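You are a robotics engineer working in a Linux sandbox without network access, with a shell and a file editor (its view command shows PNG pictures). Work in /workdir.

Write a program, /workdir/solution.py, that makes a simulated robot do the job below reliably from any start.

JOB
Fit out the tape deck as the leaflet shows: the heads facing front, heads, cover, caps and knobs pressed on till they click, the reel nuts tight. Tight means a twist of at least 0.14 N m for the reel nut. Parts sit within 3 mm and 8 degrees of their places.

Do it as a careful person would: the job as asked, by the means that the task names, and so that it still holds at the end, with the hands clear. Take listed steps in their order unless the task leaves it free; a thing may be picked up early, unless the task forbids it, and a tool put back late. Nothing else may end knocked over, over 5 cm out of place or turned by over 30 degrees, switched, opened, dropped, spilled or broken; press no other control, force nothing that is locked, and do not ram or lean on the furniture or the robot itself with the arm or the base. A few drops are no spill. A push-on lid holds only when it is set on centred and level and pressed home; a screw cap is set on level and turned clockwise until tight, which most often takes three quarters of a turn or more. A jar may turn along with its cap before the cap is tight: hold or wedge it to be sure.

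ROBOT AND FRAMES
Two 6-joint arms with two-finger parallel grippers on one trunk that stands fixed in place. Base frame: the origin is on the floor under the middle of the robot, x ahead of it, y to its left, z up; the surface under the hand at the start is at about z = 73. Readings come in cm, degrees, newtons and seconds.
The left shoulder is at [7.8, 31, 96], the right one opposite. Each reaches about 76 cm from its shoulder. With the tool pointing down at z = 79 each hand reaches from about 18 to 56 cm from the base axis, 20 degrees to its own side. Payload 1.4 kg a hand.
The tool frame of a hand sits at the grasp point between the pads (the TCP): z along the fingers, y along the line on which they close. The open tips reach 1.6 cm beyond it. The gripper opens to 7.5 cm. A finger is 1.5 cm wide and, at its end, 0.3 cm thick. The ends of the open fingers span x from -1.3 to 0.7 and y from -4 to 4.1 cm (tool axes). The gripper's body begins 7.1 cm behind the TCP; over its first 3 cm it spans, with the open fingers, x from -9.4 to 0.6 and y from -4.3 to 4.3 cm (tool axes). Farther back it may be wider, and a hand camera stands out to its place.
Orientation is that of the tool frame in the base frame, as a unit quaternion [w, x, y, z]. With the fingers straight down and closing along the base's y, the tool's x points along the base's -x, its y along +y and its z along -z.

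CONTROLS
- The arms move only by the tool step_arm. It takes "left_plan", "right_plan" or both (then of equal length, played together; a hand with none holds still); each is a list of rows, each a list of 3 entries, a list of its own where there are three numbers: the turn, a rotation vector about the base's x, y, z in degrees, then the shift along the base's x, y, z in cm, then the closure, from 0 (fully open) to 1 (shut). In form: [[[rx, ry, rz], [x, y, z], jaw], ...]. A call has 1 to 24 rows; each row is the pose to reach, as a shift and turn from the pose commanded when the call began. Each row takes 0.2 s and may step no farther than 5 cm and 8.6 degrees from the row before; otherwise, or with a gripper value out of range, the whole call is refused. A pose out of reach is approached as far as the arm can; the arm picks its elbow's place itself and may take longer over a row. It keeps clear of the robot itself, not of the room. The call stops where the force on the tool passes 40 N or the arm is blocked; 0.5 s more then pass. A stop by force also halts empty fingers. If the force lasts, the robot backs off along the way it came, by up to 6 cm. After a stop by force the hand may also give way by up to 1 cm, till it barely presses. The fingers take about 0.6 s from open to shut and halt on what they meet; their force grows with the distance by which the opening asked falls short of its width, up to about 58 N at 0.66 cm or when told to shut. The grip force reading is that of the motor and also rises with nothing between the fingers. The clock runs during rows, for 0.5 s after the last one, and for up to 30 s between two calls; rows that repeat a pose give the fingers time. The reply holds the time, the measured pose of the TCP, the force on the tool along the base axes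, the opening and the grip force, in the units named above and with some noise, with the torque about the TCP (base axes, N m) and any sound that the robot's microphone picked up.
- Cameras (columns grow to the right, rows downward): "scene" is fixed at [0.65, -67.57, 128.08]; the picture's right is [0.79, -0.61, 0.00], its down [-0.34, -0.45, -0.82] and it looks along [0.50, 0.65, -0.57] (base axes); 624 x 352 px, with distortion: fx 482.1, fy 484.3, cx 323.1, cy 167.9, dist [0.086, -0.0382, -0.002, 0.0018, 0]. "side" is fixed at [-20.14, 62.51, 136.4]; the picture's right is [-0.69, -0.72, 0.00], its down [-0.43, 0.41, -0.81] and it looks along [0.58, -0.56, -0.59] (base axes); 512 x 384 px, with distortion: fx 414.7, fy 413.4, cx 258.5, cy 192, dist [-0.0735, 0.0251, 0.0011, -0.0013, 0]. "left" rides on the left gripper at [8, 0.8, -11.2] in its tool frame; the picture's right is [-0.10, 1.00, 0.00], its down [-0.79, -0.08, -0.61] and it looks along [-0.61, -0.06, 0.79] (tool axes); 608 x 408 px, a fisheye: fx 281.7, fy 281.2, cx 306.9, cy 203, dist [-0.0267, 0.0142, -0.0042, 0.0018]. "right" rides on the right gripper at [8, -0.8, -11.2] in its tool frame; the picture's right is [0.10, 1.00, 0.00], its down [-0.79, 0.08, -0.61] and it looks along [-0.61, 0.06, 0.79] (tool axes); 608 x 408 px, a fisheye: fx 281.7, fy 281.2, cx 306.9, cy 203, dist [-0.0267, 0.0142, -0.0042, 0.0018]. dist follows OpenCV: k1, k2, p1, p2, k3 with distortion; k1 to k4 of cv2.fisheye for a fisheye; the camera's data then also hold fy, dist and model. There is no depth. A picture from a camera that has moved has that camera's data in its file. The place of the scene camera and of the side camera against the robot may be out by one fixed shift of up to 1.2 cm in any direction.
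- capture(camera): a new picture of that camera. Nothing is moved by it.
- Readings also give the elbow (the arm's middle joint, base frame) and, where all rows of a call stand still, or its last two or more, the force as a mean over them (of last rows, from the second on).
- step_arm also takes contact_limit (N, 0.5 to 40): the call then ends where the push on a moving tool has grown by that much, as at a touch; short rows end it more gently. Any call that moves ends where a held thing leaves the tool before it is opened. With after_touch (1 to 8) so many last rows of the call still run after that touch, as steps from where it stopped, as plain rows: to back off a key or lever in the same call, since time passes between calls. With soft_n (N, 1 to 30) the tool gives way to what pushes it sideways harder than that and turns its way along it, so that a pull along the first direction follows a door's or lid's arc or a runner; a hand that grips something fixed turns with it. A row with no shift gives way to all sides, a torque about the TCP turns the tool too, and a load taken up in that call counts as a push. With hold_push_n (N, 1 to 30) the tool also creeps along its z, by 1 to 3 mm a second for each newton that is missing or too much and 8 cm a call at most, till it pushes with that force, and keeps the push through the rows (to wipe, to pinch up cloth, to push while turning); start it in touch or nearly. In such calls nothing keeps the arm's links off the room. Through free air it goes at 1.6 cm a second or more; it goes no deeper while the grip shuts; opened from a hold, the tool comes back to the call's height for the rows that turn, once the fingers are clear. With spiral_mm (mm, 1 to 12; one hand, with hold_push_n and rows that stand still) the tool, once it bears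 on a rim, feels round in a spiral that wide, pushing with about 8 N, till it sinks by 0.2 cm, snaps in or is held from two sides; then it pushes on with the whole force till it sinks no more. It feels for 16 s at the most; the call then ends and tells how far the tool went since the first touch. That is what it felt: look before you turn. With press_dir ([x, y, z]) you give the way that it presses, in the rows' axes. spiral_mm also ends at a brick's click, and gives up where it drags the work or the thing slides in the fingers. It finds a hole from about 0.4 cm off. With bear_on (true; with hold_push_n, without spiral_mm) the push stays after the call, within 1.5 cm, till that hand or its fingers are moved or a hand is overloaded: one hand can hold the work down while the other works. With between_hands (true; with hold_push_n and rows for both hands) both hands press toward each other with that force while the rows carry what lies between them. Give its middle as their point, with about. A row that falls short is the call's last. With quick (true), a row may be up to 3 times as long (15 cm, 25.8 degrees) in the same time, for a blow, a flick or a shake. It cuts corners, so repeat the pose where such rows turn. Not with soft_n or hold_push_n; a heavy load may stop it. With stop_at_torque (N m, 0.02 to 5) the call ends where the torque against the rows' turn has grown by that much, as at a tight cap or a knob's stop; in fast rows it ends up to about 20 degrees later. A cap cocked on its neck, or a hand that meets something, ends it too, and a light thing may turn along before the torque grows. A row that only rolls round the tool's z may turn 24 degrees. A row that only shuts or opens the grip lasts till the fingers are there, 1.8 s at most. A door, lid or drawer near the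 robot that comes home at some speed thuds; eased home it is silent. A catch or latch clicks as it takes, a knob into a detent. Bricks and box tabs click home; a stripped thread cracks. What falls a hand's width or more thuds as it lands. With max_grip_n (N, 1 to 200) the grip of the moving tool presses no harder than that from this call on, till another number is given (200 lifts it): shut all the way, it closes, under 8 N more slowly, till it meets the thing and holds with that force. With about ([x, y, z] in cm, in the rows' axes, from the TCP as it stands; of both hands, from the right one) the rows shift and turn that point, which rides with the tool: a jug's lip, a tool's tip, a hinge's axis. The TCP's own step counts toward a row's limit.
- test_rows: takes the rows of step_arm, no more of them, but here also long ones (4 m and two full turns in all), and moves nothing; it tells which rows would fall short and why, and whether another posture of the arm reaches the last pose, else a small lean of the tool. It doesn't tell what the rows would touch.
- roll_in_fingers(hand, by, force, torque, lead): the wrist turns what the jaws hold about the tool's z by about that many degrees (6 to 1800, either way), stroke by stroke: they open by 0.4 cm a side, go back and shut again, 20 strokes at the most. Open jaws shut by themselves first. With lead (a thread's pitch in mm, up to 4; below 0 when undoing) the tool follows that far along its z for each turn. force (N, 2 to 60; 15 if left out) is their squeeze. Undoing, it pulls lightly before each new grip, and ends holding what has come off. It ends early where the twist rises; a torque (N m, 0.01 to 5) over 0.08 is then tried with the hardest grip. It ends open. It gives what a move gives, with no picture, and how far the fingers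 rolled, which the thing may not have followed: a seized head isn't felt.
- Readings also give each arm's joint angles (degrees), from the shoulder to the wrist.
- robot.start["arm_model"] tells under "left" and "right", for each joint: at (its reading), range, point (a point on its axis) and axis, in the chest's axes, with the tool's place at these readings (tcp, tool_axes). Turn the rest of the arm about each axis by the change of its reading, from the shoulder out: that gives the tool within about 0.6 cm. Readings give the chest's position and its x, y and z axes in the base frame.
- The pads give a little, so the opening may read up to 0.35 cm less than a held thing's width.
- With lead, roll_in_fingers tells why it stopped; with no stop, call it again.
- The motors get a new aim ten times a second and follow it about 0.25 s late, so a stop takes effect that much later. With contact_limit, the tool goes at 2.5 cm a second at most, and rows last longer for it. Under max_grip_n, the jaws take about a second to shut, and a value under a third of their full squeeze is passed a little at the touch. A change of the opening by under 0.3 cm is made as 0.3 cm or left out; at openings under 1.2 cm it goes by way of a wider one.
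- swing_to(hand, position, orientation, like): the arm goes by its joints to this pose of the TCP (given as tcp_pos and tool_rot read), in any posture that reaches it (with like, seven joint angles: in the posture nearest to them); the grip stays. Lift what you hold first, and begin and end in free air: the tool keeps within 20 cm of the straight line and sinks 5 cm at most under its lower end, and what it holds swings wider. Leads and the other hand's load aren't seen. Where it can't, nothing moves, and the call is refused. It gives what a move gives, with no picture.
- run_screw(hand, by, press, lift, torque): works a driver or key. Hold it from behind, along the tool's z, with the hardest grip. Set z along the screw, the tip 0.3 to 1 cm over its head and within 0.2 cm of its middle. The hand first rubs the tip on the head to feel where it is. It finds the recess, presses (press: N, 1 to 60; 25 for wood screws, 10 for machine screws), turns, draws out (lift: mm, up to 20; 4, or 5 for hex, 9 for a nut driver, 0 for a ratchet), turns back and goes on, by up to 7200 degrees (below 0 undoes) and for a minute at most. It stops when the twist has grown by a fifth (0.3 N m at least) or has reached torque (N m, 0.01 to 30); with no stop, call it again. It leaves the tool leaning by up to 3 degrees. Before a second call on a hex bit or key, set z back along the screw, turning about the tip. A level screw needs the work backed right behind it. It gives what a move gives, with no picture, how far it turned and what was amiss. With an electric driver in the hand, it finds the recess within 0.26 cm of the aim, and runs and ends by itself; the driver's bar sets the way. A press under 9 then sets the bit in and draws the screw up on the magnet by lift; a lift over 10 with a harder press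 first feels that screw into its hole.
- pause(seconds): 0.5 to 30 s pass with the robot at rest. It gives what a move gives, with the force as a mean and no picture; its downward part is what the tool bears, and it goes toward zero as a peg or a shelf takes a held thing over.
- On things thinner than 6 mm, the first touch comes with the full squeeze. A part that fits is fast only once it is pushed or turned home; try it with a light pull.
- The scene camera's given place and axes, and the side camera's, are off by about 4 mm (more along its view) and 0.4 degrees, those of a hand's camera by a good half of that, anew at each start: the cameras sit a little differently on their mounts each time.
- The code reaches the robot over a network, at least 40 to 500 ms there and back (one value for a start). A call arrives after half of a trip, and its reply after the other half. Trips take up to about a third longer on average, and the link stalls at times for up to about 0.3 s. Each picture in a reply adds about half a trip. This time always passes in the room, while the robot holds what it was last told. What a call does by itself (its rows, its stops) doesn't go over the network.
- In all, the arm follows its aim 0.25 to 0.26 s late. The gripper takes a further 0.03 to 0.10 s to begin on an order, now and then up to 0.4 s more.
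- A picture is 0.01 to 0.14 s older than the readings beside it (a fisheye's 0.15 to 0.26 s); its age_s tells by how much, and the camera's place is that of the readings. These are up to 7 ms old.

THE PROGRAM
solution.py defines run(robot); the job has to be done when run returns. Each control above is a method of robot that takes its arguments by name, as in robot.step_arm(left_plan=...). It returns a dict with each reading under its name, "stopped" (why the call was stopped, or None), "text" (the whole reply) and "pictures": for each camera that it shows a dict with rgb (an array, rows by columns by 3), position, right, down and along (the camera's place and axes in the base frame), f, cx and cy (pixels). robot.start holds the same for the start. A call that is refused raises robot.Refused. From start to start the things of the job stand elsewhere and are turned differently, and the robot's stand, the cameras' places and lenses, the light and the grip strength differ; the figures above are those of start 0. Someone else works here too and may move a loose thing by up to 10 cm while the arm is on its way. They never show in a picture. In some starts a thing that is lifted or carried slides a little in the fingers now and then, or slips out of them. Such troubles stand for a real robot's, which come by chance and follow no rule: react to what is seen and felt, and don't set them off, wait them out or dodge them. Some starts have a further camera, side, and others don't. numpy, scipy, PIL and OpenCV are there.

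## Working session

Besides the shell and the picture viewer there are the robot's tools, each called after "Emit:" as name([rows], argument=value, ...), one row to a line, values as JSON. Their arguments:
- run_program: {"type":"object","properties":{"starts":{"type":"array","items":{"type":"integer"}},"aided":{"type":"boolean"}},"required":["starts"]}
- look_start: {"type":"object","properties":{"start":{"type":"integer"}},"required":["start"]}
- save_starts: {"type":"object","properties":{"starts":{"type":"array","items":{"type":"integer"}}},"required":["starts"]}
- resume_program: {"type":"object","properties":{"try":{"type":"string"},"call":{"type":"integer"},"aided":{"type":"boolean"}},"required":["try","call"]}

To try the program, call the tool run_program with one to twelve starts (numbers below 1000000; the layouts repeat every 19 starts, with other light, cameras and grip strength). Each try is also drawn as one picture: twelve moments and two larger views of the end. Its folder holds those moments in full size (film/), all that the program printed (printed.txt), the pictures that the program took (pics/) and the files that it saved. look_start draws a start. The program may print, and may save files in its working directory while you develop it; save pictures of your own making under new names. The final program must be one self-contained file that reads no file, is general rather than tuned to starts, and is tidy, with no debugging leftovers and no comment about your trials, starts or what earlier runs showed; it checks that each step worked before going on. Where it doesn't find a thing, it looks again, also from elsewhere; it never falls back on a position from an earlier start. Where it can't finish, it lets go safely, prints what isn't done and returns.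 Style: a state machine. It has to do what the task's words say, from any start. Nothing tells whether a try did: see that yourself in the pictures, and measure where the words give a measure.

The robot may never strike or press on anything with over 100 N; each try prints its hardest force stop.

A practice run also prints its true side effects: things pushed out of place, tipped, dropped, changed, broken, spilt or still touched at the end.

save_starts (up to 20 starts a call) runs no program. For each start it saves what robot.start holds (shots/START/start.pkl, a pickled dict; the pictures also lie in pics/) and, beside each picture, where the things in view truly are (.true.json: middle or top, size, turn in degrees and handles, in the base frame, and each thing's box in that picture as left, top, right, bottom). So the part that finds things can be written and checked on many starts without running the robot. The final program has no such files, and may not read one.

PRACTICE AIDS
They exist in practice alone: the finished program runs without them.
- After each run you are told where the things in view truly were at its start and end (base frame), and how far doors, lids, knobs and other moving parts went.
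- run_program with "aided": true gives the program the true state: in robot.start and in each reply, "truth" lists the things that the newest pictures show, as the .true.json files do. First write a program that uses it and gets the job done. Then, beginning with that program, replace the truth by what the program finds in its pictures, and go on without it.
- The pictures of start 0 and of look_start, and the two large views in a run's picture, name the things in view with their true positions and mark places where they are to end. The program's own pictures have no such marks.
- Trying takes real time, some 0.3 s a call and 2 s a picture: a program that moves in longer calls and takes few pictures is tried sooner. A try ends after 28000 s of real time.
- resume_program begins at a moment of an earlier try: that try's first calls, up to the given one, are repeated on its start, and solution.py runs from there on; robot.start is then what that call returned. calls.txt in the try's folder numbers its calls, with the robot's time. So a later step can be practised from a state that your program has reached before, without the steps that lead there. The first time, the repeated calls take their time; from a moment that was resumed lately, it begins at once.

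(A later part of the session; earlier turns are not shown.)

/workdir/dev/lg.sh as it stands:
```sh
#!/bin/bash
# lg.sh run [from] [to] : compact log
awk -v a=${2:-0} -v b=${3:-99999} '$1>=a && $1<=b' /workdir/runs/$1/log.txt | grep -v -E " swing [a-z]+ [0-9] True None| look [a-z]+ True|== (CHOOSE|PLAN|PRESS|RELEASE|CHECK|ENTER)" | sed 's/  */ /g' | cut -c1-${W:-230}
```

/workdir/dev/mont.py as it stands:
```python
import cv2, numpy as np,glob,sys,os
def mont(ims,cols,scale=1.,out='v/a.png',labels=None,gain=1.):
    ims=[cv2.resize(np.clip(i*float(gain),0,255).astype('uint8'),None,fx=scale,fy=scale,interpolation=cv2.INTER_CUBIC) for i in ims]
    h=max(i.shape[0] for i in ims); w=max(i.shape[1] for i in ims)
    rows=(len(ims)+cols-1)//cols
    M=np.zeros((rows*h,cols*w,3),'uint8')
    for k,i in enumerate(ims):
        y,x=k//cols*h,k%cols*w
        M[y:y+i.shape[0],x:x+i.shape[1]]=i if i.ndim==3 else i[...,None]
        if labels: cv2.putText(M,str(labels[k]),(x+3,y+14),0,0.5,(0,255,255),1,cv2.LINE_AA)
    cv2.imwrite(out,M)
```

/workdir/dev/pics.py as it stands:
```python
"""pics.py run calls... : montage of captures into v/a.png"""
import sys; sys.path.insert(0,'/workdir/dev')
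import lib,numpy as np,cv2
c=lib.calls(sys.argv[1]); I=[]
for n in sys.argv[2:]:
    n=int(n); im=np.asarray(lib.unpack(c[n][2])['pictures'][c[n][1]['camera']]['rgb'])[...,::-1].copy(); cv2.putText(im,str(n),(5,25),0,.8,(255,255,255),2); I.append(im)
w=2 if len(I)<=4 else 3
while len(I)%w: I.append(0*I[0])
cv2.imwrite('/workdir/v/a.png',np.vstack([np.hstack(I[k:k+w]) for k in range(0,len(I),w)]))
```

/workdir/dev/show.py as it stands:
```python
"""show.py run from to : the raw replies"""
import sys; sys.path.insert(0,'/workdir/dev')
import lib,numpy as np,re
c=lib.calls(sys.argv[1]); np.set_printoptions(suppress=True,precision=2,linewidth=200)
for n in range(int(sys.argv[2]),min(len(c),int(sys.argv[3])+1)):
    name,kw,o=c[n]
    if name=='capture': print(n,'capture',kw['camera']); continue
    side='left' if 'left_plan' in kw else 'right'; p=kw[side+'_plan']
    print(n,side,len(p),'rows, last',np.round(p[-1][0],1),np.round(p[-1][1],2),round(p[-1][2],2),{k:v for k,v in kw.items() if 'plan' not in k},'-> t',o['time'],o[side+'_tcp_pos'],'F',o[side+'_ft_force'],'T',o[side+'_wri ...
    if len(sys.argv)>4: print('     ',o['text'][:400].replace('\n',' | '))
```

```bash
cd /workdir; W=250 dev/lg.sh 017_start169 | grep -v -E "^ *[0-9]+ (swing|hover|look|doubtful|holder)" | sed -E 's/(righted|pressed) (\[[^]]*\]) \[[^]]*\]/\1 \2/' | cut -c1-200 | head -90
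```

```text
 0 == ORIENT None t 0.00
 9 == FIND None t 12.60
 30 found ((reel [-35.5 8.1 3.8] 1.38 0) (reel [35.5 8.0 3.8] 1.37 0) (cover [40.2 -7.4 1.6] 1.20 0) (reel table [23.5 9.9 .80] 1.59 0) (reel table [-25.9 10.9 .65] 1.23 1) (reel nut [24.7 .57 .85] 1.
 34 closer guide roller 1.14 [-40.3 -16.4 .35] 27.92
 38 closer record head 0.91 [-25.4 -11.4 1.1] 90.43
 38 tape (([-35.5 8.1 3.8] 0.18) ([35.5 8.0 3.8] 0.02))
 38 plan record head 14.20 ((left 2.61 h163 t10 c0.1 [-25. -12.] h0 t10 c0.0 [-22. -4.]) (left 1.97 h90 t40 c0.0 [-22. -4.] h30 t40 c0.1 [14. -9.]) (right 1.97 h-150 t-40 c0.0 [14. -9.] h-180 t50 c0.1
 38 == PICK record head t 99.60
 41 track [.00 -.05 .00] [-.00 -.00 -.17] 1.06
 43 down [-.05 .12 -.02] [-.06 -3.1 2.4] None
 44 shut 2.59 2.61 [-.08 .13 .00]
 45 grip [-.00 .01 .00] -0.33 [.61]
 46 == PUT_DOWN record head t 124.80
 49 grip [-.00 -.01 -.00] -0.07 [.58]
 54 track [.14 .12 -.00] [.00 -.00 -.07] 0.95
 54 plan record head 10.10 ((left 1.97 h90 t40 c0.1 [-22. -4.] h30 t40 c0.1 [14. -9.]) (right 1.97 h-150 t-40 c0.0 [14. -9.] h-180 t50 c0.1 ))
 54 == PICK record head t 138.20
 57 track [-.11 -.14 .02] [-.00 .00 .10] 1.14
 59 down [.04 -.07 -.02] [.23 -1.8 3.0] None
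 60 shut 1.89 1.97 [.04 -.08 -.05]
 61 pitched 0.43 0.00 [-.11 .00 .10]
 61 grip [-.01 -.00 -.00] -0.01 [.23]
 62 == PUT_DOWN record head t 154.60
 64 grip [.00 -.01 -.00] -0.25 [.48]
 69 track [.12 .14 -.00] [-.00 -.00 .06] 1.06
 69 plan record head 6.20 ((right 1.97 h-150 t-40 c0.0 [15. -9.] h-180 t50 c0.1 ))
 69 == PICK record head t 164.70
 73 track [-.14 -.06 -.00] [-.00 -.00 -.10] 0.97
 75 down [.00 .01 .03] [6.7 -6.2 2.8] None
 76 shut 1.85 1.97 [-.03 .04 .03]
 77 pitched 0.16 0.00 [-.11 .00 -.10]
 77 grip [-.14 -.00 .00] -0.09 [.07]
 80 watcher True
 81 held False [.06 .54 .11] [-.16 -.07 -.04] [.38]
 83 start [-.25 -.27 1.0]
 84 swept [.40 .31 .46] [2.5 -8.4 -.09]
 85 righted [-.01 -.05 .20] [3.1 4.8 10.8] 
 86 grip [.00 .02 .06] 0.11 [.35]
 86 seen at [.02 .36 .76] True
 87 held True [.00 .38 .51] [-.09 .19 -.02] [.34]
 89 held False [.13 -.10 .03] [.36 .20 -.04] [.31]
 92 start [-.29 .48 1.2]
 93 swept [.23 -.15 .67] [-1.9 6.2 .32]
 94 righted [-.10 -.29 .20] [2.8 -2.2 9.3] 
 95 pressed [-.09 -.33 -.00] [4.2 .20 15.3] 
 96 pitched 0.21 0.00 [-.02 .00 .03]
 96 grip [.00 -.00 .03] 0.02 [.10]
 96 seen at [-.15 .11 .76] True
 97 held True [-.11 .13 .68] [.12 -.09 -.05] [.34]
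 99 held False [.18 -.10 .04] [.02 .18 .00] [.26]
 101 start [-.27 -.32 1.1]
 102 swept [.35 .43 .29] [1.0 -7.7 2.6]
 103 righted [.07 -.10 .07] [4.6 -1.3 9.2] 
 104 pitched 0.22 0.00 [-.03 .00 .03]
 104 grip [-.00 .00 .02] 0.02 [.10]
 104 seen at [.15 .33 .66] True
 105 held True [-.15 .06 .61] [.28 -.27 -.04] [.36]
 107 held False [.10 -.09 .02] [.15 .08 -.02] [.28]
 109 start [-.29 .32 1.1]
 110 swept [.30 -.11 .65] [-3.1 5.9 -.79]
 111 righted [.04 -.22 .18] [4.4 -6.4 7.3] 
 112 pitched 0.10 0.00 [-.03 .00 .03]
 112 grip [-.00 -.00 .01] -0.01 [.01]
 112 seen at [.02 .18 .78] True
 113 held True [-.11 .10 .48] [.29 -.14 -.04] [.34]
 115 held False [.13 -.05 .03] [.37 -.12 -.01] [.32]
 117 start [-.33 -.29 1.0]
 118 swept [.32 .47 .37] [-.20 1.2 1.6]
 119 righted [.00 -.09 .10] [4.8 5.6 10.1] 
 120 pitched 0.24 0.00 [.00 .00 .00]
 120 grip [.00 .00 .03] -0.03 [.12]
 120 seen at [.10 .35 .66] True
 121 held True [-.09 .08 .58] [.23 -.18 -.05] [.37]
 123 held False [.11 -.13 .02] [.10 .02 -.02] [.25]
 125 start [-.17 .26 1.00]
 126 swept [.30 -.19 .70] [-2.8 7.4 -.34]
 127 righted [.10 -.40 .20] [4.8 -7.6 7.1] 
 128 pressed [-.01 -.40 -.01] [2.8 1.9 15.1] 
 129 pitched 0.22 0.00 [.00 .00 .00]
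 129 grip [-.00 -.00 -.00] 0.02 [.12]
 129 seen at [-.11 .02 .79] True
 130 held True [-.21 .13 .66] [.04 .04 -.04] [.35]
 132 held False [.18 -.06 .05] [-.18 -.08 .02] [.27]
 135 start [-.24 -.32 .69]
 136 swept [.32 .74 .71] [1.7 -9.6 .17]
 137 righted [-.03 -.06 .24] [2.9 7.6 7.7] 
 138 pressed [.04 -.10 -.01] [5.9 2.7 15.7] 
 139 pitched 0.31 0.00 [.00 .00 .00]
 139 grip [.00 -.00 .06] -0.02 [.15]
 139 seen at [.09 .38 .67] True
```

```bash
cd /workdir; W=250 dev/lg.sh 017_start169 140 | grep -E "==|!!|plan|shut|found|GONE|snap|track" | cut -c1-220 | head -70
```

```text
 169 !! TROUBLE Trouble('the record head would not go into its place')
 169 == RECOVER record head t 315.10
 178 track [.27 -.12 -.00] [-.00 .00 -.75] 0.98
 178 plan record head 7.80 ((right 1.97 h-151 t-40 c0.0 [15. -9.] h180 t50 c0.1 ))
 178 == PICK record head t 331.50
 180 track [.00 .01 -.01] [-.00 .00 -.22] 0.95
 185 shut 1.85 1.97 [.09 -.02 -.05]
 232 pressed [-.19 -.23 -.19] [-.64 .94 .20] [2.7 3.5 13.7] snap
 238 plan erase head 3.60 ((left 1.96 h92 t30 c0.1 [-22. -11.] h90 t30 c0.5 ))
 238 == PICK erase head t 428.10
 241 track [-.02 .03 -.00] [.00 .00 -1.9] 1.03
 244 shut 1.89 1.96 [-.03 -.03 -.16]
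 294 press 14 [-.03 .04 -.47] [.05 .51 -.36] [1.5 -1.7 17.1] snap None
 298 plan play head 4.80 ((left 1.96 h91 t30 c0.0 [-34. -11.] h90 t30 c1.0 ))
 298 == PICK play head t 516.50
 300 track [-.03 -.01 .01] [.00 .00 -1.1] 1.13
 303 shut 1.89 1.96 [-.04 -.05 .03]
 440 !! TROUBLE Trouble('the play head would not go into its place')
 440 == RECOVER play head t 723.80
 448 track [-.00 -.06 -.01] [.00 .00 -.37] 1.08
 448 plan play head 6.90 ((left 1.96 h90 t40 c0.2 [-34. -11.] h90 t40 c2.1 ))
 448 == PICK play head t 734.70
 450 track [-.07 -.04 -.02] [.00 .00 .78] 1.02
 454 shut 1.89 1.96 [-.06 .05 .08]
```

View /workdir/runs/017_start169/film.png

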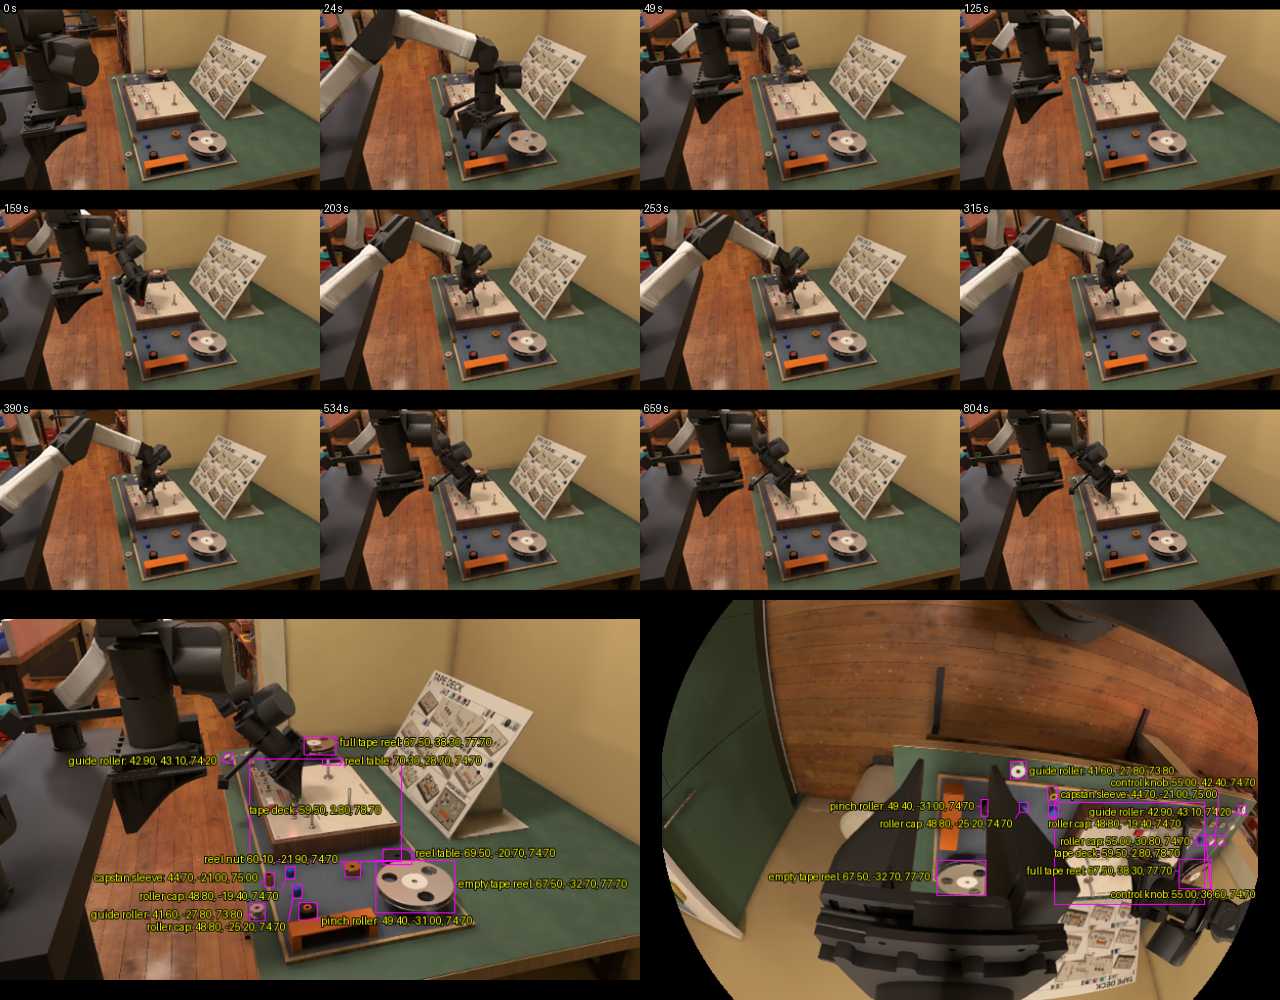

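```bash
cd /workdir; cat > dev/hd.sh <<'E'
#!/bin/bash
# hd.sh run [from] [to]: head attempts, one a line
awk -v a=${2:-0} -v b=${3:-99999} '$1>=a && $1<=b' /workdir/runs/$1/log.txt | grep -E "== ENTER .* head |^ *[0-9]+ +(start|swept|righted|pressed|seen at|held True) " | sed 's/  */ /g; s/== ENTER//' | awk '/head/{printf "\n%s %s:", $2,$3; next} /start/{printf "\n %s", $1} {$1=""; printf "%s", $0}' | sed -E 's/righted (\[[^]]*\]) \[[^]]*\]/R \1/; s/pressed (\[[^]]*\]) \[[^]]*\]/P \1/; s/start //; s/swept/S/; s/seen at/V/; s/ True//g; s/held (\[[^]]*\]) \[[^]]*\] \[[^]]*\].*/H \1/' | grep -v '^$'; echo
E
chmod +x dev/hd.sh; dev/hd.sh 017_start169 238 | cut -c1-200; grep -E "^ *(30[0-9]|31[0-9]|32[0-9]) .*(look|grip|held)" runs/017_start169/log.txt | cut -c1-120; python dev/show.py 017_start169 308 326 | cut -c1-200
```

```text
erase head:
 251 [-.22 .29 1.1] S [.35 .07 .71] [-.51 2.5 -.16] R [.34 -.24 .37] [-.54 -7.2 10.1] P [.30 -.30 .18] [-.90 -8.5 19.7] V [.54 -.22 .59] H [.00 .00 .06]
 261 [.23 .41 1.2] S [-.07 .24 .66] [3.7 6.0 .38] R [-.13 -.13 .36] [-2.5 -4.2 12.8] P [-.20 -.17 .19] [-.93 -3.0 22.1] V [-.16 -.04 .59] H [-.01 -.08 .05]
 271 [-.31 .42 1.2] S [.22 -.04 .67] [.19 4.7 .28] R [.20 .01 .44] [2.2 .17 14.5] P [.17 -.07 .24] [-.44 -5.0 21.2] V [.28 .10 .62] H [-.01 -.08 .03]
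 280 [.28 .25 1.1] S [-.15 .09 .69] [4.8 5.4 -.52] R [-.25 -.18 .35] [-2.7 -7.2 12.1] P [-.40 -.18 .15] [-1.4 -7.2 20.1] V [-.36 .00 .62] H [.00 .00 .03]
 290 [-.51 .16 1.00] S [.16 -.01 .52] [1.6 4.6 1.8] R [-.02 .10 .04] [.51 -.88 9.7] V [.04 .17 .32]
play head:
 310 [-.36 .29 1.1] S [.47 -.11 .72] [4.6 6.4 .22] R [.30 -.18 .39] [-1.7 -7.9 10.0] P [.29 -.20 .18] [2.3 -2.2 20.4] V [.51 -.10 .62] H [.00 .00 .02]
 318 [.33 .31 1.00] S [-.28 -.19 .66] [5.0 7.0 -2.6] R [-.18 -.17 .25] [-5.7 -8.1 10.0] P [-.27 -.19 .08] [-3.5 -7.4 18.0] V [-.20 .03 .61] H [.00 .00 .04]
 328 [-.18 .44 1.3] S [.45 -.23 .60] [-3.6 -2.8 .64] R [.35 -.27 .30] [5.0 .27 12.5] P [.30 -.28 .07] [1.5 -4.4 20.8] V [.64 -.22 .61] H [.00 .00 .04]
 338 [.17 .29 1.1] S [.06 .09 .65] [3.3 4.5 1.5] R [-.14 .05 .30] [-5.2 -9.0 12.6] P [-.20 -.03 .11] [-2.9 -7.9 20.6] V [-.02 .14 -.06]
play head:
 350 [-.31 .21 1.0] S [.57 -.33 .59] [.40 .50 .21] R [.28 -.07 .30] [-.59 -4.9 9.5] P [.27 -.10 .13] [2.5 -2.5 17.9] V [.59 -.06 .59] H [.00 .00 .06]
 358 [.24 .26 .99] S [-.14 .05 .81] [5.1 7.4 -1.1] R [-.41 -.28 .39] [-5.0 -6.8 11.3] P [-.47 -.34 .18] [-4.1 -8.5 19.4] V [-.35 -.21 .59] H [-.01 -.10 .06]
 367 [-.35 .26 1.1] S [.65 -.31 .60] [1.3 2.0 .05] R [.35 -.09 .26] [1.9 -1.6 11.3] P [.29 -.14 .09] [3.3 -2.8 19.5] V [.51 -.03 .58] H [.00 .00 .05]
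 377 [.23 .17 .91] S [-.26 -.10 .66] [5.0 5.7 -.46] R [-.21 -.10 .28] [-4.6 -7.4 9.5] P [-.26 -.20 .09] [-1.1 -5.1 19.6] V [-.17 -.02 .59] H [.00 .00 .06]
 385 [-.36 .29 1.00] S [.65 -.29 .65] [-.30 -.64 1.7] R [.29 -.17 .27] [-3.0 -7.6 9.8] P [.24 -.21 .07] [-2.9 -7.3 19.0] V [.47 -.08 .57] H [.00 .00 .06]
 395 [.50 .32 1.3] S [.15 .17 .61] [6.1 6.2 .16] R [-.17 -.11 .25] [-.23 -3.7 14.6] P [-.23 -.19 .05] [-.76 -4.0 22.9] V [-.17 .01 .58] H [.00 .00 .07]
 405 [-.42 .40 1.0] S [.63 -.18 .72] [-.60 -.01 .20] R [.24 .01 .25] [3.5 -.88 12.1] P [.22 -.07 .07] [-3.5 -8.2 19.3] V [.39 .10 .56] H [.00 .00 .08]
 415 [.27 .25 1.0] S [-.39 -.39 .59] [5.7 5.0 .34] R [-.24 -.28 .26] [-5.1 -8.2 9.4] P [-.33 -.33 .04] [-1.7 -4.3 18.7] V [-.28 -.09 .59] H [.00 .00 .06]
 424 [-.26 .29 1.0] S [.63 -.15 .69] [.20 -.01 .30] R [.32 -.05 .38] [-1.5 -4.8 8.3] P [.26 -.09 .18] [-2.9 -8.3 19.4] V [.41 -.02 .57] H [.00 .00 .07]
 434 [.16 .29 1.1] S [-.42 -.06 .65] [-1.6 -2.2 -1.1] R [-.48 -.12 .36] [1.4 -.64 14.3] P [-.54 -.18 .12] [-3.7 -8.1 19.0] V [-.48 .02 .59] H [.00 .00 .06]
play head:
 461 [-.32 .34 1.0] S [.60 -.39 .79] [.79 1.7 1.0] R [.44 -.15 .48] [3.8 -.56 11.3] P [.39 -.21 .24] [-2.4 -9.8 19.7] V [.61 -.12 .68] H [.00 .06 -.03]
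 471 [.30 .32 1.2] S [-.16 -.10 .66] [4.7 4.4 -.48] R [-.23 -.09 .32] [-.24 -2.5 12.4] P [-.31 -.10 .09] [.64 -6.5 21.3] V [-.20 .04 .65] H [.00 .00 .01]
 480 [-.21 .26 1.1] S [.47 -.16 .79] [.90 1.2 -.17] R [.27 -.00 .41] [-.53 -6.7 12.1] P [.19 -.06 .21] [.63 -7.2 21.6] V [.40 .03 .66] H [-.00 .03 -.01]
 490 [.24 .27 1.2] S [-.22 .09 .72] [5.4 5.6 .45] R [-.37 .04 .32] [-3.9 -6.8 11.7] P [-.42 -.01 .12] [-1.5 -8.4 21.7] V [-.34 .19 .65]

 300    look left True [119 123] [156 196] [-.05 -.03 -.06]
 304    grip [-.03 -.00 -.00] -0.03 [.35]
 307    look left True [37 70] [252 283] [-.24 -.12 -.03]
 307    held False [.01 .05 -.01] [-.53 -.03 -.00] [.42]
 314    look left True [38 75] [234 255] [.18 .09 .44]
 314    grip [.00 .00 -.00] 0.25 [.42]
 315    look left True [42 75] [235 256] [.13 .09 .44]
 315    held True [.00 .00 .02] [.00 .00 .00] [.00]
 317    look left True [43 78] [254 283] [-.15 -.15 -.58]
 317    held False [-.01 .02 -.02] [-.17 .10 .01] [.43]
 322    look left True [37 77] [240 260] [.03 .19 .53]
 322    grip [.00 .00 .00] 0.11 [.49]
 323    look left True [39 77] [234 260] [.02 .20 .53]
 323    held True [.00 .00 .04] [.00 .00 .00] [.00]
 325    look left True [37 75] [256 285] [-.13 -.12 -.47]
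 325    held False [.00 -.02 .00] [-.32 -.02 -.01] [.50]
308 left 3 rows, last [ 3.8 -7.6  0.3] [ 0.02  0.13 -1.25] 1.0 {} -> t 534.4 [53.72, -0.1, 82.29] F [-2.9, 3.0, -2.0] T [-0.07, 0.05, -0.02] w 1.89 q [37, 58, 0, 58, 38, 115, 30]  
309 left 1 rows, last [ 0.2 -0.4 -0.4] [ 0.06 -0.08  0.34] 1.0 {} -> t 535.5 [53.82, -0.13, 82.56] F [0.6, -1.0, -2.2] T [-0.08, 0.01, 0.05] w 1.89 q [38, 58, 0, 57, 38, 115, 29]  
310 left 1 rows, last [-0.2 -0.2  0.1] [-0.04 -0.05  0.07] 1.0 {} -> t 536.5 [53.77, -0.1, 82.65] F [6.8, -5.1, -0.6] T [-0.01, 0.08, -0.04] w 1.89 q [38, 57, 0, 59, 37, 115, 29]  
311 left 7 rows, last [0.1 0.2 0. ] [-0.81 -0.91 -0.75] 1.0 {} -> t 538.8 [53.35, -0.95, 82.29] F [6.4, -4.6, 0.1] T [0.03, -0.03, 0.01] w 1.89 q [39, 58, 0, 59, 36, 117, 30]  
312 left 7 rows, last [-2.5  9.2  0.2] [ 0.09  1.12 -1.15] 1.0 {} -> t 541.1 [53.61, -0.58, 82.1] F [-7.7, 1.7, 10.2] T [-0.06, -0.1, 0.05] w 1.89 q [36, 62, 0, 48, 46, 108, 30]  
313 left 2 rows, last [ 0.9  1.6 -0.1] [-0.58  0.32 -1.03] 1.0 {} -> t 542.4 [53.6, -0.57, 81.9] F [-1.8, -2.3, 20.4] T [-0.04, -0.04, 0.08] w 1.89 q [36, 62, 0, 48, 46, 108, 30]  
314 capture left
315 capture left
316 left 1 rows, last [-1.7 -3.4  0.2] [ 1.23 -0.5   3.23] 1.0 {} -> t 545.7 [53.61, 0.1, 82.9] F [9.0, -7.3, -1.0] T [0.0, 0.02, -0.01] w 1.89 q [35, 62, 0, 47, 48, 108, 30]  
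317 capture left
318 left 3 rows, last [-4.1 -7.8  0.1] [ 0.22 -0.52 -0.29] 1.0 {} -> t 548.6 [53.86, -0.48, 82.56] F [5.4, -3.1, 0.5] T [-0.01, 0.02, 0.0] w 1.89 q [36, 53, 0, 66, 29, 110, 30]  
319 left 6 rows, last [-0.3  0.   0.1] [-0.86  0.88 -0.73] 1.0 {} -> t 550.7 [53.33, 0.15, 82.16] F [6.9, -5.0, -2.7] T [0.0, 0.03, -0.01] w 1.89 q [36, 51, 0, 72, 25, 110, 30]  
320 left 7 rows, last [ 4.7  9.1 -0.2] [ 0.08 -0.28 -0.96] 1.0 {} -> t 553.1 [53.68, -0.14, 82.13] F [-7.9, 5.7, 10.2] T [-0.12, -0.05, 0.02] w 1.89 q [36, 62, 0, 48, 47, 108, 30]  
321 left 2 rows, last [ 0.9  1.7 -0.1] [-0.59  0.32 -1.05] 1.0 {} -> t 554.4 [53.65, -0.06, 81.96] F [-7.0, 3.5, 18.1] T [-0.18, -0.01, -0.02] w 1.89 q [36, 62, 0, 48, 47, 109, 30]  
322 capture left
323 capture left
324 left 1 rows, last [-1.9 -3.3  0.2] [ 1.12 -0.65  3.18] 1.0 {} -> t 558.0 [53.8, -0.28, 83.14] F [7.1, -5.0, -1.0] T [0.05, 0.09, -0.02] w 1.89 q [36, 62, 0, 46, 49, 108, 30]  
325 capture left
326 left 3 rows, last [ 3.1 -7.7 -0.1] [-0.07  0.02 -0.44] 1.0 {} -> t 560.8 [53.61, -0.26, 82.55] F [5.0, -4.8, -1.2] T [0.03, 0.11, -0.02] w 1.89 q [38, 57, 0, 60, 36, 115, 30]  
```

```bash
cd /workdir; grep "== CHOOSE" runs/017_start159/log.txt | awk '{printf "%s:%s ", $1, $NF}'; echo; grep -E "!!|GONE" runs/017_start159/log.txt | cut -c1-120; n=$(grep -m1 "== PICK full reel" runs/017_start159/log.txt | awk '{print $1}'); W=200 dev/lg.sh 017_start159 $n | grep -v -E "doubtful|closer" | head -40; dev/hd.sh 017_start159 | cut -c1-200;  dev/hd.sh 017_start153 | cut -c1-200
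```

```text
79:195.80 171:332.90 203:375.00 344:552.10 377:590.40 397:614.80 425:659.00 446:686.80 464:707.70 487:737.40 508:763.20 534:794.30 554:821.00 668:939.60 696:970.90 707:999.80 725:1028.60 744:1059.10 
 306 !! TROUBLE Trouble('the play head would not go into its place')
 632 !! TROUBLE Trouble('the knob would not go into its place')
 702 !! TROUBLE Trouble('the fingers did not get hold of the reel table')
 747    GONE reel [-35.5 8.0 3.8]
 744 height [-.02 -.00 -.04] [-.04 .22 .00] 1.41
 744 plan reel 6.10 ((left 1.20 h70 t8 c0.6 [-36. 8.] h15 t2 c0.3 ))
 744 == PICK full reel t 1059.10
 747 track [.92 -.74 .00] [.00 .00 .00] 0.41
 747 GONE reel [-35.5 8.0 3.8]
 747 == FIND full reel t 1070.00
 751 found ()
record head:
 111 [-.31 -.24 1.1] S [.16 .10 .60] [-.67 -5.3 -.19] R [-.10 -.21 .36] [5.3 .49 9.2] P [-.03 -.22 .18] [6.2 -1.0 14.9] V [.02 .04 .60] H [-.01 .20 .44]
 121 [-.29 .35 1.0] S [.05 -.08 .63] [-2.0 4.8 .57] R [-.07 -.19 .31] [4.2 -5.7 10.9] P [-.06 -.23 .14] [5.9 -1.2 16.6] V [-.00 .04 .59] H [.01 .17 .48]
 130 [-.24 -.29 .98] S [.08 .18 .55] [-.38 -6.7 .89] R [-.25 -.10 .42] [5.5 -1.9 10.3] P [-.23 -.17 .25] [6.9 -3.2 17.4] V [-.18 .14 .72] H [.01 .22 .38]
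 140 [-.34 .45 1.3] S [-.02 -.08 .70] [-1.6 6.7 -.79] R [-.14 -.35 .45] [5.2 -5.4 11.4] P [-.13 -.40 .28] [7.4 -.59 18.2] V [-.07 -.12 .77] H [.01 .15 .35]
 150 [-.33 -.45 .81] S [.13 .19 .58] [-.97 -5.5 1.0] R [-.27 -.05 .49] [4.9 .21 8.0] P [-.24 -.14 .30] [6.0 -3.3 13.5] H [.02 .21 .35]
 159 [-.07 .19 .98] S [.18 -.03 .78] [-.62 6.7 -.69] R [-.01 -.12 .36] [1.2 1.5 7.2] P [-.00 -.18 .03] [5.2 -5.3 11.6] V [.06 .07 .43]
erase head:
 185 [-.28 .30 1.0] S [.42 -.21 .77] [-2.0 -.67 .18] R [.37 -.17 .49] [.37 -5.5 9.5] P [.33 -.20 .29] [-2.4 -7.3 19.4] V [.60 -.19 .66] H [.00 .01 -.01]
 195 [.30 .29 1.1] S [-.05 .11 .59] [4.6 5.2 .92] R [-.11 .05 .01] [-3.7 -5.8 9.6] V [.00 .14 .32]
play head:
 215 [-.26 .29 1.1] S [.69 -.45 .82] [-9.0 -5.5 -.56] R [.29 -.19 .48] [-5.0 -7.3 8.6] P [.24 -.24 .28] [.14 -4.9 17.6] V [.49 -.21 .70] H [-.00 .13 -.04]
 224 [.27 .19 1.1] S [-.17 -.17 .71] [5.3 4.2 .52] R [-.31 -.16 .31] [-6.9 -7.9 9.2] P [-.36 -.21 .13] [.02 -4.9 20.0] V [-.23 -.11 .65] H [.00 -.01 -.01]
 233 [-.22 .26 1.1] S [.66 -.42 .67] [-6.3 -4.4 .27] R [.28 -.09 .42] [1.8 -2.8 9.4] P [.21 -.13 .13] [-3.3 -9.2 19.4] V [.42 -.06 .64] H [.00 -.02 .01]
 241 [.34 .23 1.0] S [-.27 -.16 .74] [4.8 4.4 .33] R [-.39 -.22 .39] [-7.2 -6.7 9.2] P [-.46 -.23 .19] [-3.9 -7.3 19.1] V [-.34 -.11 .67] H [.00 .04 -.01]
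 251 [-.41 .24 .95] S [.47 -.31 .64] [-4.7 -2.4 .21] R [.18 -.06 .32] [3.7 -1.0 11.4] P [.17 -.18 .05] [-3.5 -7.6 18.7] V [.36 -.09 .66] H [-.00 -.01 -.00]
 261 [.34 .28 1.1] S [-.09 -.11 .69] [5.8 3.8 -.37] R [-.18 -.15 .26] [-3.1 -5.3 12.3] P [-.28 -.17 .06] [-3.8 -10.0 18.8] V [-.07 -.05 .66] H [-.00 -.00 -.01]
 271 [-.39 .41 1.1] S [.36 -.14 .54] [-8.0 -3.3 .77] R [.13 .09 .31] [4.3 -.19 12.8] P [.08 .04 .04] [.94 -7.3 22.2] V [.29 .15 .66] H [.00 .02 -.01]
 280 [.18 .16 1.0] S [-.27 -.32 .66] [6.2 4.9 -.84] R [-.23 -.21 .31] [-7.7 -7.8 8.7] P [-.33 -.25 .09] [-4.5 -9.4 17.5] V [-.09 -.13 .68] H [.00 -.01 -.02]
 290 [-.24 .32 .99] S [.67 -.41 .61] [-5.5 -3.6 -.03] R [.27 -.06 .28] [4.0 -.94 10.9] P [.23 -.11 .07] [-4.4 -8.4 17.5] V [.46 -.04 .66] H [-.00 -.02 -.01]
 300 [.11 .25 .99] S [-.25 -.09 .65] [5.9 4.7 -.14] R [-.37 -.07 .24] [-4.5 -7.3 11.6] P [-.39 -.03 .03] [1.1 -4.1 18.6] V [-.23 .10 .63] H [.00 -.07 .02]
play head:
 327 [.28 -.12 1.5] S [.24 -.29 1.2] [.13 1.6 -.46] R [.03 -.79 .57] [-8.3 -8.1 10.6] P [-.02 -.85 .26] [-4.5 .42 20.1] V [-.07 -.57 .71] H [.10 -.01 -.06]
 337 [.15 .21 .86] S [-.02 .11 .70] [6.3 8.0 -1.2] R [.07 -.04 .25] [-4.7 -5.2 8.8] P [.02 -.10 -.41] [-.63 3.2 14.7] snap H [-.01 -.06 .09]

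erase head:
 43 [-.28 .45 1.1] S [.20 -.13 .56] [1.5 6.7 1.8] R [-.01 -.03 .36] [-.99 -4.7 6.9] P [-.04 -.05 .07] [-1.3 -3.0 12.2] V [.02 .01 .26]
record head:
 63 [-.35 .26 1.1] S [.30 -.07 .58] [1.9 4.6 1.7] R [.00 .06 .36] [2.1 .99 7.4] P [-.04 .02 .09] [-1.2 -3.8 10.4] V [.03 .09 .24]
play head:
 83 [-.31 .24 1.0] S [.29 -.14 .66] [.00 3.2 2.8] R [-.03 .01 .38] [-.80 -1.4 6.6] P [-.04 -.02 .13] [.11 -.71 12.5] V [.01 .03 .30] H [.02 -.09 .11]
```

```bash
cd /workdir; W=200 dev/lg.sh 017_start159 554 640 | grep -v -E "doubtful|closer|hover" | head -30; echo ...; W=200 dev/lg.sh 017_start159 696 716 | grep -v -E "doubtful|closer"; python dev/show.py 017_start159 696 716 | cut -c1-200 | grep -v capture; python dev/pics.py 017_start159 $(python dev/show.py 017_start159 696 750 | grep capture | awk '{print $1}' | sed -n '2,4p;5,6p;$p')
```

```text
 554 height [-.01 .00 -.04] [-.01 .32 -.00] 0.68
 554 plan knob 2.70 ((left 2.18 h90 t20 c0.0 [-40. -11.] h60 t20 c0.0 ))
 554 == PICK knob 2 t 821.00
 556 track [-.03 -.09 -.01] [.00 .00 .00] 1.35
 558 down [.04 .03 -.06] [-1.0 -.63 2.0] None
 559 shut 2.10 2.18 [-.01 .02 -.06]
 560 grip [.01 .00 .00] -0.24 [.36]
 563 grip [-.00 .00 -.01] -0.00 [.31]
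 569 peck [-.04 -.01 .94] 1.10 [1.4 .96 13.8] 
 570 held True [.04 -.07 .06] [-.37 .05 .00] [.16]
 572 pitched 0.30 0.00 [-.04 .00 .01]
 572 grip [.00 .00 .01] 0.14 [.14]
 575 peck [-.03 -.01 .97] 1.10 [.82 .52 15.8] 
 576 held True [-.04 .08 -.05] [.16 .06 .00] [.17]
 578 pitched 0.34 0.00 [-.04 .00 .01]
 578 grip [-.00 .00 .01] -0.06 [.21]
 581 peck [-.05 -.02 .92] 1.10 [-.28 -1.0 10.2] 
 582 held True [.07 -.04 .03] [-.15 .06 .00] [.18]
 583 watcher False
 584 pitched 0.33 0.00 [-.04 .00 .01]
 584 grip [.00 .00 .01] 0.10 [.17]
 587 peck [-.03 .02 .91] 1.10 [-3.4 -4.6 9.4] 
 588 held True [.02 -.01 .01] [-.17 .10 .00] [.21]
 590 pitched 0.37 0.00 [-.04 .00 .01]
 590 grip [.00 .00 .01] 0.05 [.17]
 593 peck [.09 -.05 .94] 1.10 [-2.6 -3.1 10.4] 
 594 held True [-.04 .05 -.03] [.02 .02 -.00] [.19]
 596 pitched 0.38 0.00 [-.04 .00 .01]
 596 grip [-.00 .00 .00] 0.06 [.23]
 600 peck [.08 .02 .87] 1.10 [-2.8 -3.6 15.4] 
...
 696 height [.00 .00 -.02] [.24 -.49 -.00] 1.04
 696 plan reel table 8.20 ((left 5.40 h107 t40 c4.8 [-27. 9.] h60 t40 c0.0 ))
 696 == PICK left reel table t 970.90
 698 track [-.04 .01 -.07] [.00 .00 .00] 1.00
 700 down [.70 .44 .31] [.30 -6.9 2.2] None
 702 !! TROUBLE Trouble('the fingers did not get hold of the reel table')
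 702 == RECOVER left reel table t 988.10
 703 == FIND left reel table t 989.20
 707 found ((reel table [-25.9 9.1 .80] 1.30 0))
 707 plan reel table 6.70 ((left 5.40 h28 t40 c2.3 [-26. 9.] h60 t40 c0.0 ))
 707 == PICK left reel table t 999.80
 709 track [-.13 .03 -.01] [.00 .00 .00] 1.30
 711 down [.16 .19 .43] [1.7 3.4 6.6] None
 714 shut 5.00 5.40 [-.02 .51 .25]
 715 pitched 0.05 0.00 [.00 .00 .00]
 715 grip [.00 .00 .00] 0.00 [.00]
697 left 11 rows, last [ -1.7 -32.   45.2] [17.2  12.09 -5.78] 0.07 {} -> t 983.1 [61.62, 19.42, 78.98] F [-5.5, 2.5, 2.2] T [-0.01, -0.02, -0.01] w 6.96 q [14, 55, 0, 72, 19, 109, 25]  
699 left 2 rows, last [0.2 0.4 0.2] [ 0.84  0.1  -2.42] 0.07 {} -> t 985.0 [62.41, 19.34, 76.53] F [-6.5, 0.9, 1.9] T [0.07, 0.04, 0.0] w 6.96 q [14, 60, 0, 69, 18, 109, 25]  
700 left 2 rows, last [0.  0.1 0. ] [ 0.73  0.38 -1.36] 0.07 {} -> t 986.1 [63.58, 19.04, 75.46] F [-6.8, -0.4, 2.3] T [0.06, -0.04, 0.04] w 6.96 q [14, 63, 0, 65, 18, 108, 25]  
701 left 1 rows, last [0. 0. 0.] [0. 0. 0.] 0.07 {} -> t 987.0 [63.59, 19.05, 75.47] F [-5.2, -1.3, 2.9] T [0.05, -0.04, -0.03] w 6.96 q [14, 63, 0, 65, 18, 108, 25]  
702 left 2 rows, last [0. 0. 0.] [-1.52 -0.45  3.1 ] 0.07 {} -> t 988.1 [61.74, 19.15, 78.07] F [7.6, -1.6, -1.4] T [-0.02, -0.07, -0.06] w 6.96 q [15, 57, 0, 71, 19, 109, 25]  
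703 left 1 rows, last [ 0. -0. -0.] [-0.  0.  2.] 0.07 {} -> t 989.2 [61.6, 19.12, 79.88] F [-0.1, 0.0, -2.5] T [-0.06, -0.07, -0.06] w 6.96 q [15, 55, 0, 70, 23, 109, 25]  
704 left 18 rows, last [ 51.   28.  -93.5] [-3.75 -1.29  5.28] 0.0 {} -> t 993.8 [57.94, 18.1, 85.54] F [-4.1, 1.5, 1.0] T [-0.02, -0.05, 0.02] w 7.49 q [23, 51, 0, 66, 45, 107, -72]  
706 left 22 rows, last [-66.4 -13.5 147. ] [0.61 1.59 0.16] 0.0 {} -> t 999.8 [58.52, 19.64, 85.19] F [0.7, 0.1, -0.9] T [0.02, 0.03, 0.0] w 7.49 q [8, 45, 0, 75, 37, 93, 74]  
708 left 20 rows, last [  23.6  -34.  -116.6] [ 4.92 -1.74 -6.06] 0.07 {} -> t 1009.7 [63.35, 17.92, 79.45] F [2.9, -1.2, 0.6] T [0.02, 0.03, 0.03] w 6.96 q [6, 72, 0, 36, 49, 57, -49]  
710 left 2 rows, last [ 0.2 -0.7 -0.1] [ 0.28  0.94 -2.3 ] 0.07 {} -> t 1011.5 [63.71, 18.77, 77.21] F [-10.5, -1.1, 1.5] T [0.01, 0.03, 0.07] w 6.96 q [5, 75, 0, 36, 47, 57, -50]  
711 left 2 rows, last [-0.2 -0.2 -0. ] [-0.09  0.71 -1.63] 0.07 {} -> t 1012.7 [63.81, 19.33, 76.0] F [3.6, -1.7, 6.5] T [0.69, 0.07, 0.2] w 6.96 q [4, 75, 0, 39, 44, 56, -51]  
712 left 1 rows, last [0.  0.5 0. ] [-0.19  0.15 -0.42] 0.07 {} -> t 1013.6 [63.83, 19.38, 75.94] F [-8.3, -3.1, 9.2] T [0.94, -0.06, 0.23] w 6.96 q [4, 74, 0, 40, 43, 56, -50]  
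713 left 1 rows, last [ 0.4  0.7 -0.1] [-0.21  0.1  -0.36] 0.07 {} -> t 1014.5 [63.82, 19.4, 75.89] F [-4.3, -2.7, 11.4] T [1.01, 0.05, 0.27] w 6.96 q [4, 75, 0, 38, 44, 56, -51]  
714 left 1 rows, last [0. 0. 0.] [0. 0. 0.] 1.0 {'max_grip_n': 25} -> t 1016.5 [64.12, 19.51, 75.81] F [2.0, -2.1, 10.4] T [1.08, 0.09, 0.24] w 5.0 q [4, 75, 0, 39, 43, 56, -51]  
716 left 3 rows, last [ 0.1 -0.   0. ] [ 0.02 -1.39  3.48] 1.0 {'max_grip_n': 25} -> t 1018.5 [63.22, 18.34, 77.96] F [2.5, 0.4, -3.6] T [-0.01, -0.05, -0.08] w 5.0 q [5, 73, 0, 37, 48, 56, -50]  
```

View /workdir/v/a.png

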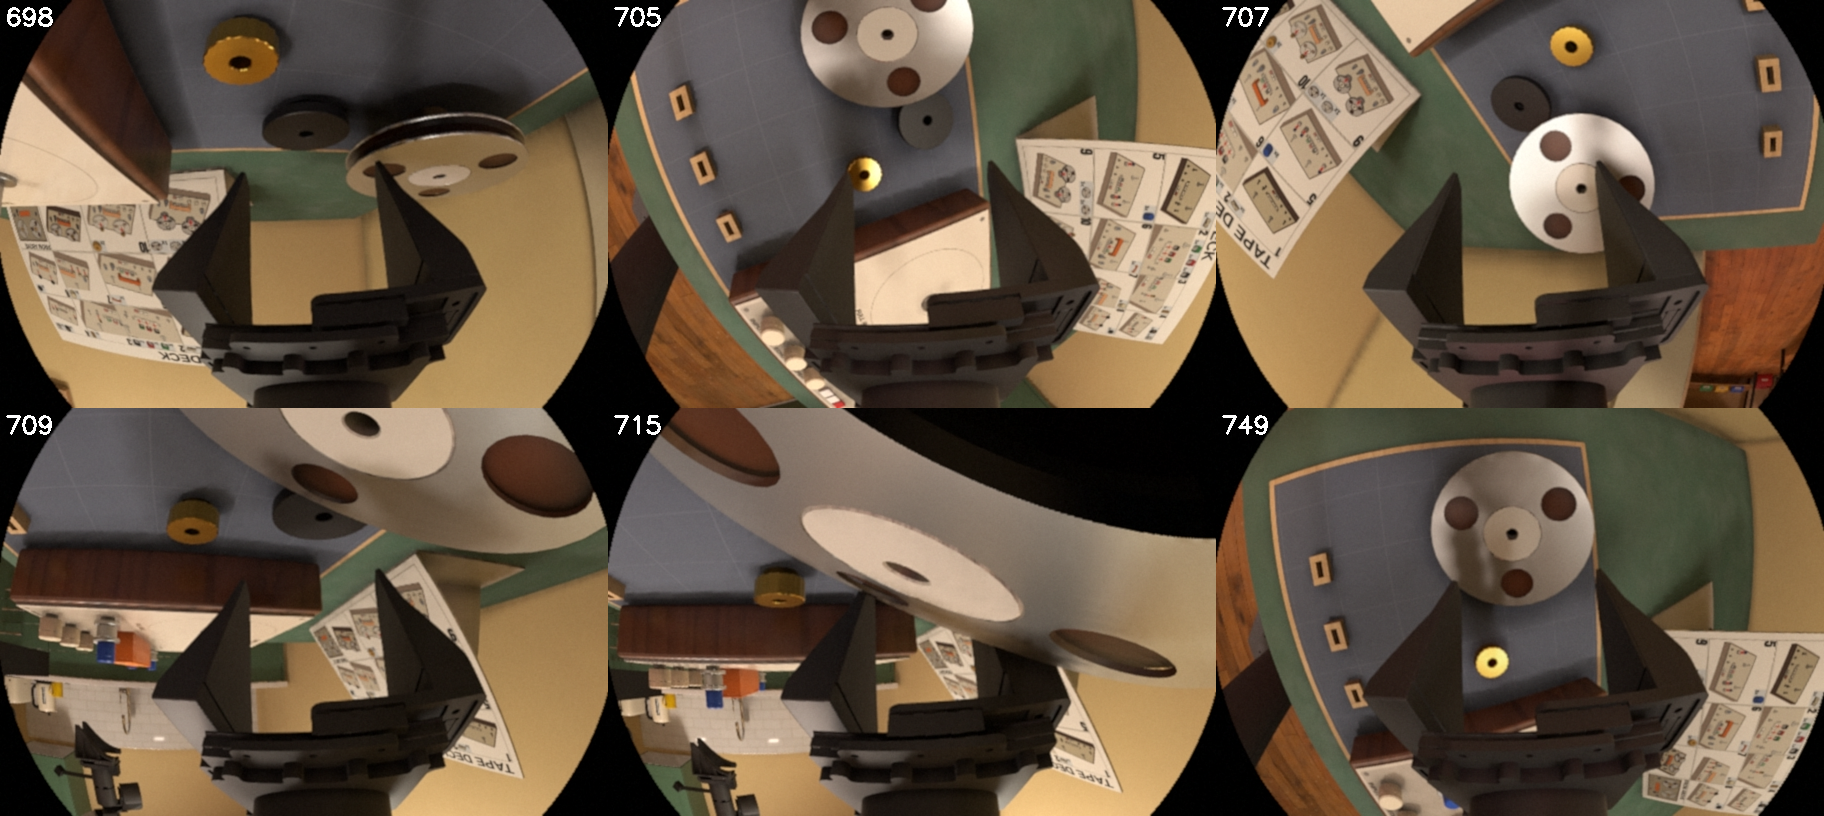

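```bash
cd /workdir; sed -n 1,40p dev/fake.py | cut -c1-220; cat dev/dv.py | cut -c1-200 | head -40
```

```text
"""crude offline stand-in for the robot, to catch logic errors: python dev/fake.py layout ['steps lambda']"""
import sys,os; os.environ['OMP_NUM_THREADS']=os.environ['OPENBLAS_NUM_THREADS']='1'
import t_plan as TP
from t_plan import *
cv2.setNumThreads(1)
TI=np.linalg.inv(TINTS); MATC=np.log(np.array([62,62,70.])+10)@TINTS.T
def rgb_of(t): return np.exp((np.asarray(t)+MATC)@TI.T)-10
def hit_shape(th,eye,D):
    b=inverse(th.pose); e=apply(b,eye); d=D@b[:3,:3].T+1e-9; best=np.full(len(d),np.inf); N=np.zeros((len(d),3)); sh=th.shape
    if isinstance(sh,Shape):
        for r,z0,z1,x,y in sh.drums:
            o=e-(x,y,0); a=d[:,0]**2+d[:,1]**2; bb=d[:,0]*o[0]+d[:,1]*o[1]; disc=bb*bb-a*(o[0]**2+o[1]**2-r*r); k=np.nonzero(disc>0)[0]
            s=np.sqrt(disc[k]); t0,t1=(-bb[k]-s)/a[k],(-bb[k]+s)/a[k]; u,v=(z0-e[2])/d[k,2],(z1-e[2])/d[k,2]; u,v=np.minimum(u,v),np.maximum(u,v)
            t=np.maximum(t0,u); ok=(t<np.minimum(t1,v))&(t>0)&(t<best[k]); k,t,side=k[ok],t[ok],(t0>u)[ok]; best[k]=t
            N[k]=np.where(side[:,None],(o+d[k]*t[:,None])*(1,1,0)/r,-np.sign(d[k,2:])*EZ)
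        solids=sh.solids[len(sh.drums):]
    else: solids=sh.solids
    for so in solids:
        c=so.corners.mean(0)-e; r=length(so.corners-e-c).max(); k=np.nonzero(c@c-(d@c)**2<r*r)[0]
        sl=so.normals@d[k].T; cr=-(so.normals@e+so.offsets)[:,None]/sl; en=np.where(sl<0,cr,-1); t=en.max(0); ok=(t<np.where(sl>0,cr,1e9).min(0))&(t>0)&(t<best[k])
        best[k[ok]]=t[ok]; N[k[ok]]=so.normals[en.argmax(0)[ok]]
    return best,N@b[:3,:3],e+d*np.where(np.isfinite(best),best,0)[:,None]
class Fake:
    class Refused(Exception): pass
    def __init__(s,n,log):
        s.b=scene(n); s.log=log; s.st=s.b.arms[0].robot.start; s.t=0; s.A={a.side:a for a in s.b.arms}; s.rng=np.random.default_rng(n); s.heard=None; s.dirs={}; s.last_warn=None
        s.b.parts=[p for p in s.b.parts if p.kind is not HOLDERS or True]
        for p in s.b.parts:
            if p.kind is HEADS[0] and p.centre[0]>0: p.pose=pose((-22.2,-10.9,1.0))
        for kind in HEADS:
            if not any(p.kind is kind for p in s.b.parts): s.b.parts.append(Thing(kind.name,HEAD,resting(HEAD,EX,np.array([-20.,-8,0]),0),kind))
        s.full=min([p for p in s.b.parts if p.kind is REELS],key=lambda p:p.centre[0])
        for a in s.b.arms: a.note(s.st); a.cmd=a.reading; a.held=None
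        s.start={**s.st,'pictures':{k:s.pic(k) for k in s.A}}; s.seats=[x for st in leaflet() for x in st]; s.on={}
    def pic(s,side):
        a=s.A[side]; p=dict(s.st['pictures'][side]); cam=a.tool@a.calibration.mount
        if side not in s.dirs:
            v=View(p,np.eye(4),np.eye(4),None); s.dirs[side]=v.rays(grid(np.arange(408.),np.arange(608.))[...,::-1].reshape(-1,2))
        D=s.dirs[side]@cam[:3,:3].T; e=cam[:3,3]; down=np.minimum(D[:,2],-1e-3)
        T=(TABLE_Z-e[2])/down; C=np.tile(rgb_of(FLOOR_TINTS[TABLE_Z]),(len(D),1)); P=e+D*T[:,None]; C[(P[:,1]<TABLE_Y[0])|(abs(P[:,0])>51)|(P[:,1]>40)]*=.6
"""helpers to look into a recorded run"""
import sys; sys.path.insert(0,'/workdir/dev')
import runner,lib,cv2,numpy as np
from mont import mont
m=runner.module(lambda *a:print(*map(runner.fmt,a))); globals().update({k:v for k,v in vars(m).items() if not k.startswith('__')})
class Replay:
    class Refused(Exception): pass
    def __init__(s,run,n): s.c=lib.calls(run); s.n=n; s.start=lib.unpack(s.c[0][2])
    def __getattr__(s,name):
        def call(**kw):
            s.n+=1; assert s.c[s.n][0]==name,(s.n,name,s.c[s.n][0]); return lib.unpack(s.c[s.n][2])
        return call
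def job_at(run,n):
    """the job at the last checkpoint at or before call n, with a replaying robot"""
    k,name,data=[c for c in runner.checkpoints(run) if c[0]<=n][-1]; r=Replay(run,k); job,_=runner.loads(m,data,r); job.state=m.State[name]; return job
def view_at(run,n,job=None):
    """job, arm and the (model-placed) view of capture n"""
    job=job or job_at(run,n-1); r=job.robot; o=r.c[n][2]; side=r.c[n][1]['camera']
    for a in job.bench.arms:
        last=[c[2] for c in r.c[:n] if f'{a.side}_plan' in c[1]]
        if last: a.note(last[-1])
    arm=[a for a in job.bench.arms if a.side==side][0]; r.n=n-1
    return job,arm,arm.picture()
def img(v): return v.colour[...,::-1].clip(0,255).astype('u1').copy()
def dots(im,px,col,k=2):
    for x,y in px:
        if np.isfinite(x) and abs(x)<2000 and abs(y)<2000: cv2.circle(im,(int(round((x+.5)*k-.5)),int(round((y+.5)*k-.5))),1,col,-1)
def big(v,k=2,gain=1.): return cv2.resize((img(v)*float(gain)).clip(0,255).astype('u1'),None,fx=k,fy=k,interpolation=cv2.INTER_CUBIC)
def crop(v,c,h,n=260,things=(),gain=1.):
    z=unit(c-v.eye); x=unit(cross(z,EZ)); y=cross(z,x); g=np.linspace(-h,h,n)
    im=(sample(v.colour,v.pixels(c+g[None,:,None]*x+g[:,None,None]*y))[...,::-1]*gain).clip(0,255).astype('u1').copy()
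    for t in things:
        P=seen_edges(t.shape,t.pose,v,())[:,:3]-v.eye; P=P*(length(c-v.eye)/(P@z))[:,None]
        for a,b in zip(P@x,P@y): cv2.circle(im,(int((a+h)/2/h*(n-1)),int((b+h)/2/h*(n-1))),1,(0,255,0),-1)
    return im
class Halt(Exception): pass
def upto(run,n):
    """replays the job up to just before call n"""
    job=job_at(run,n-1); r=job.robot; real=Replay.__getattr__
    def ga(s,name):
```

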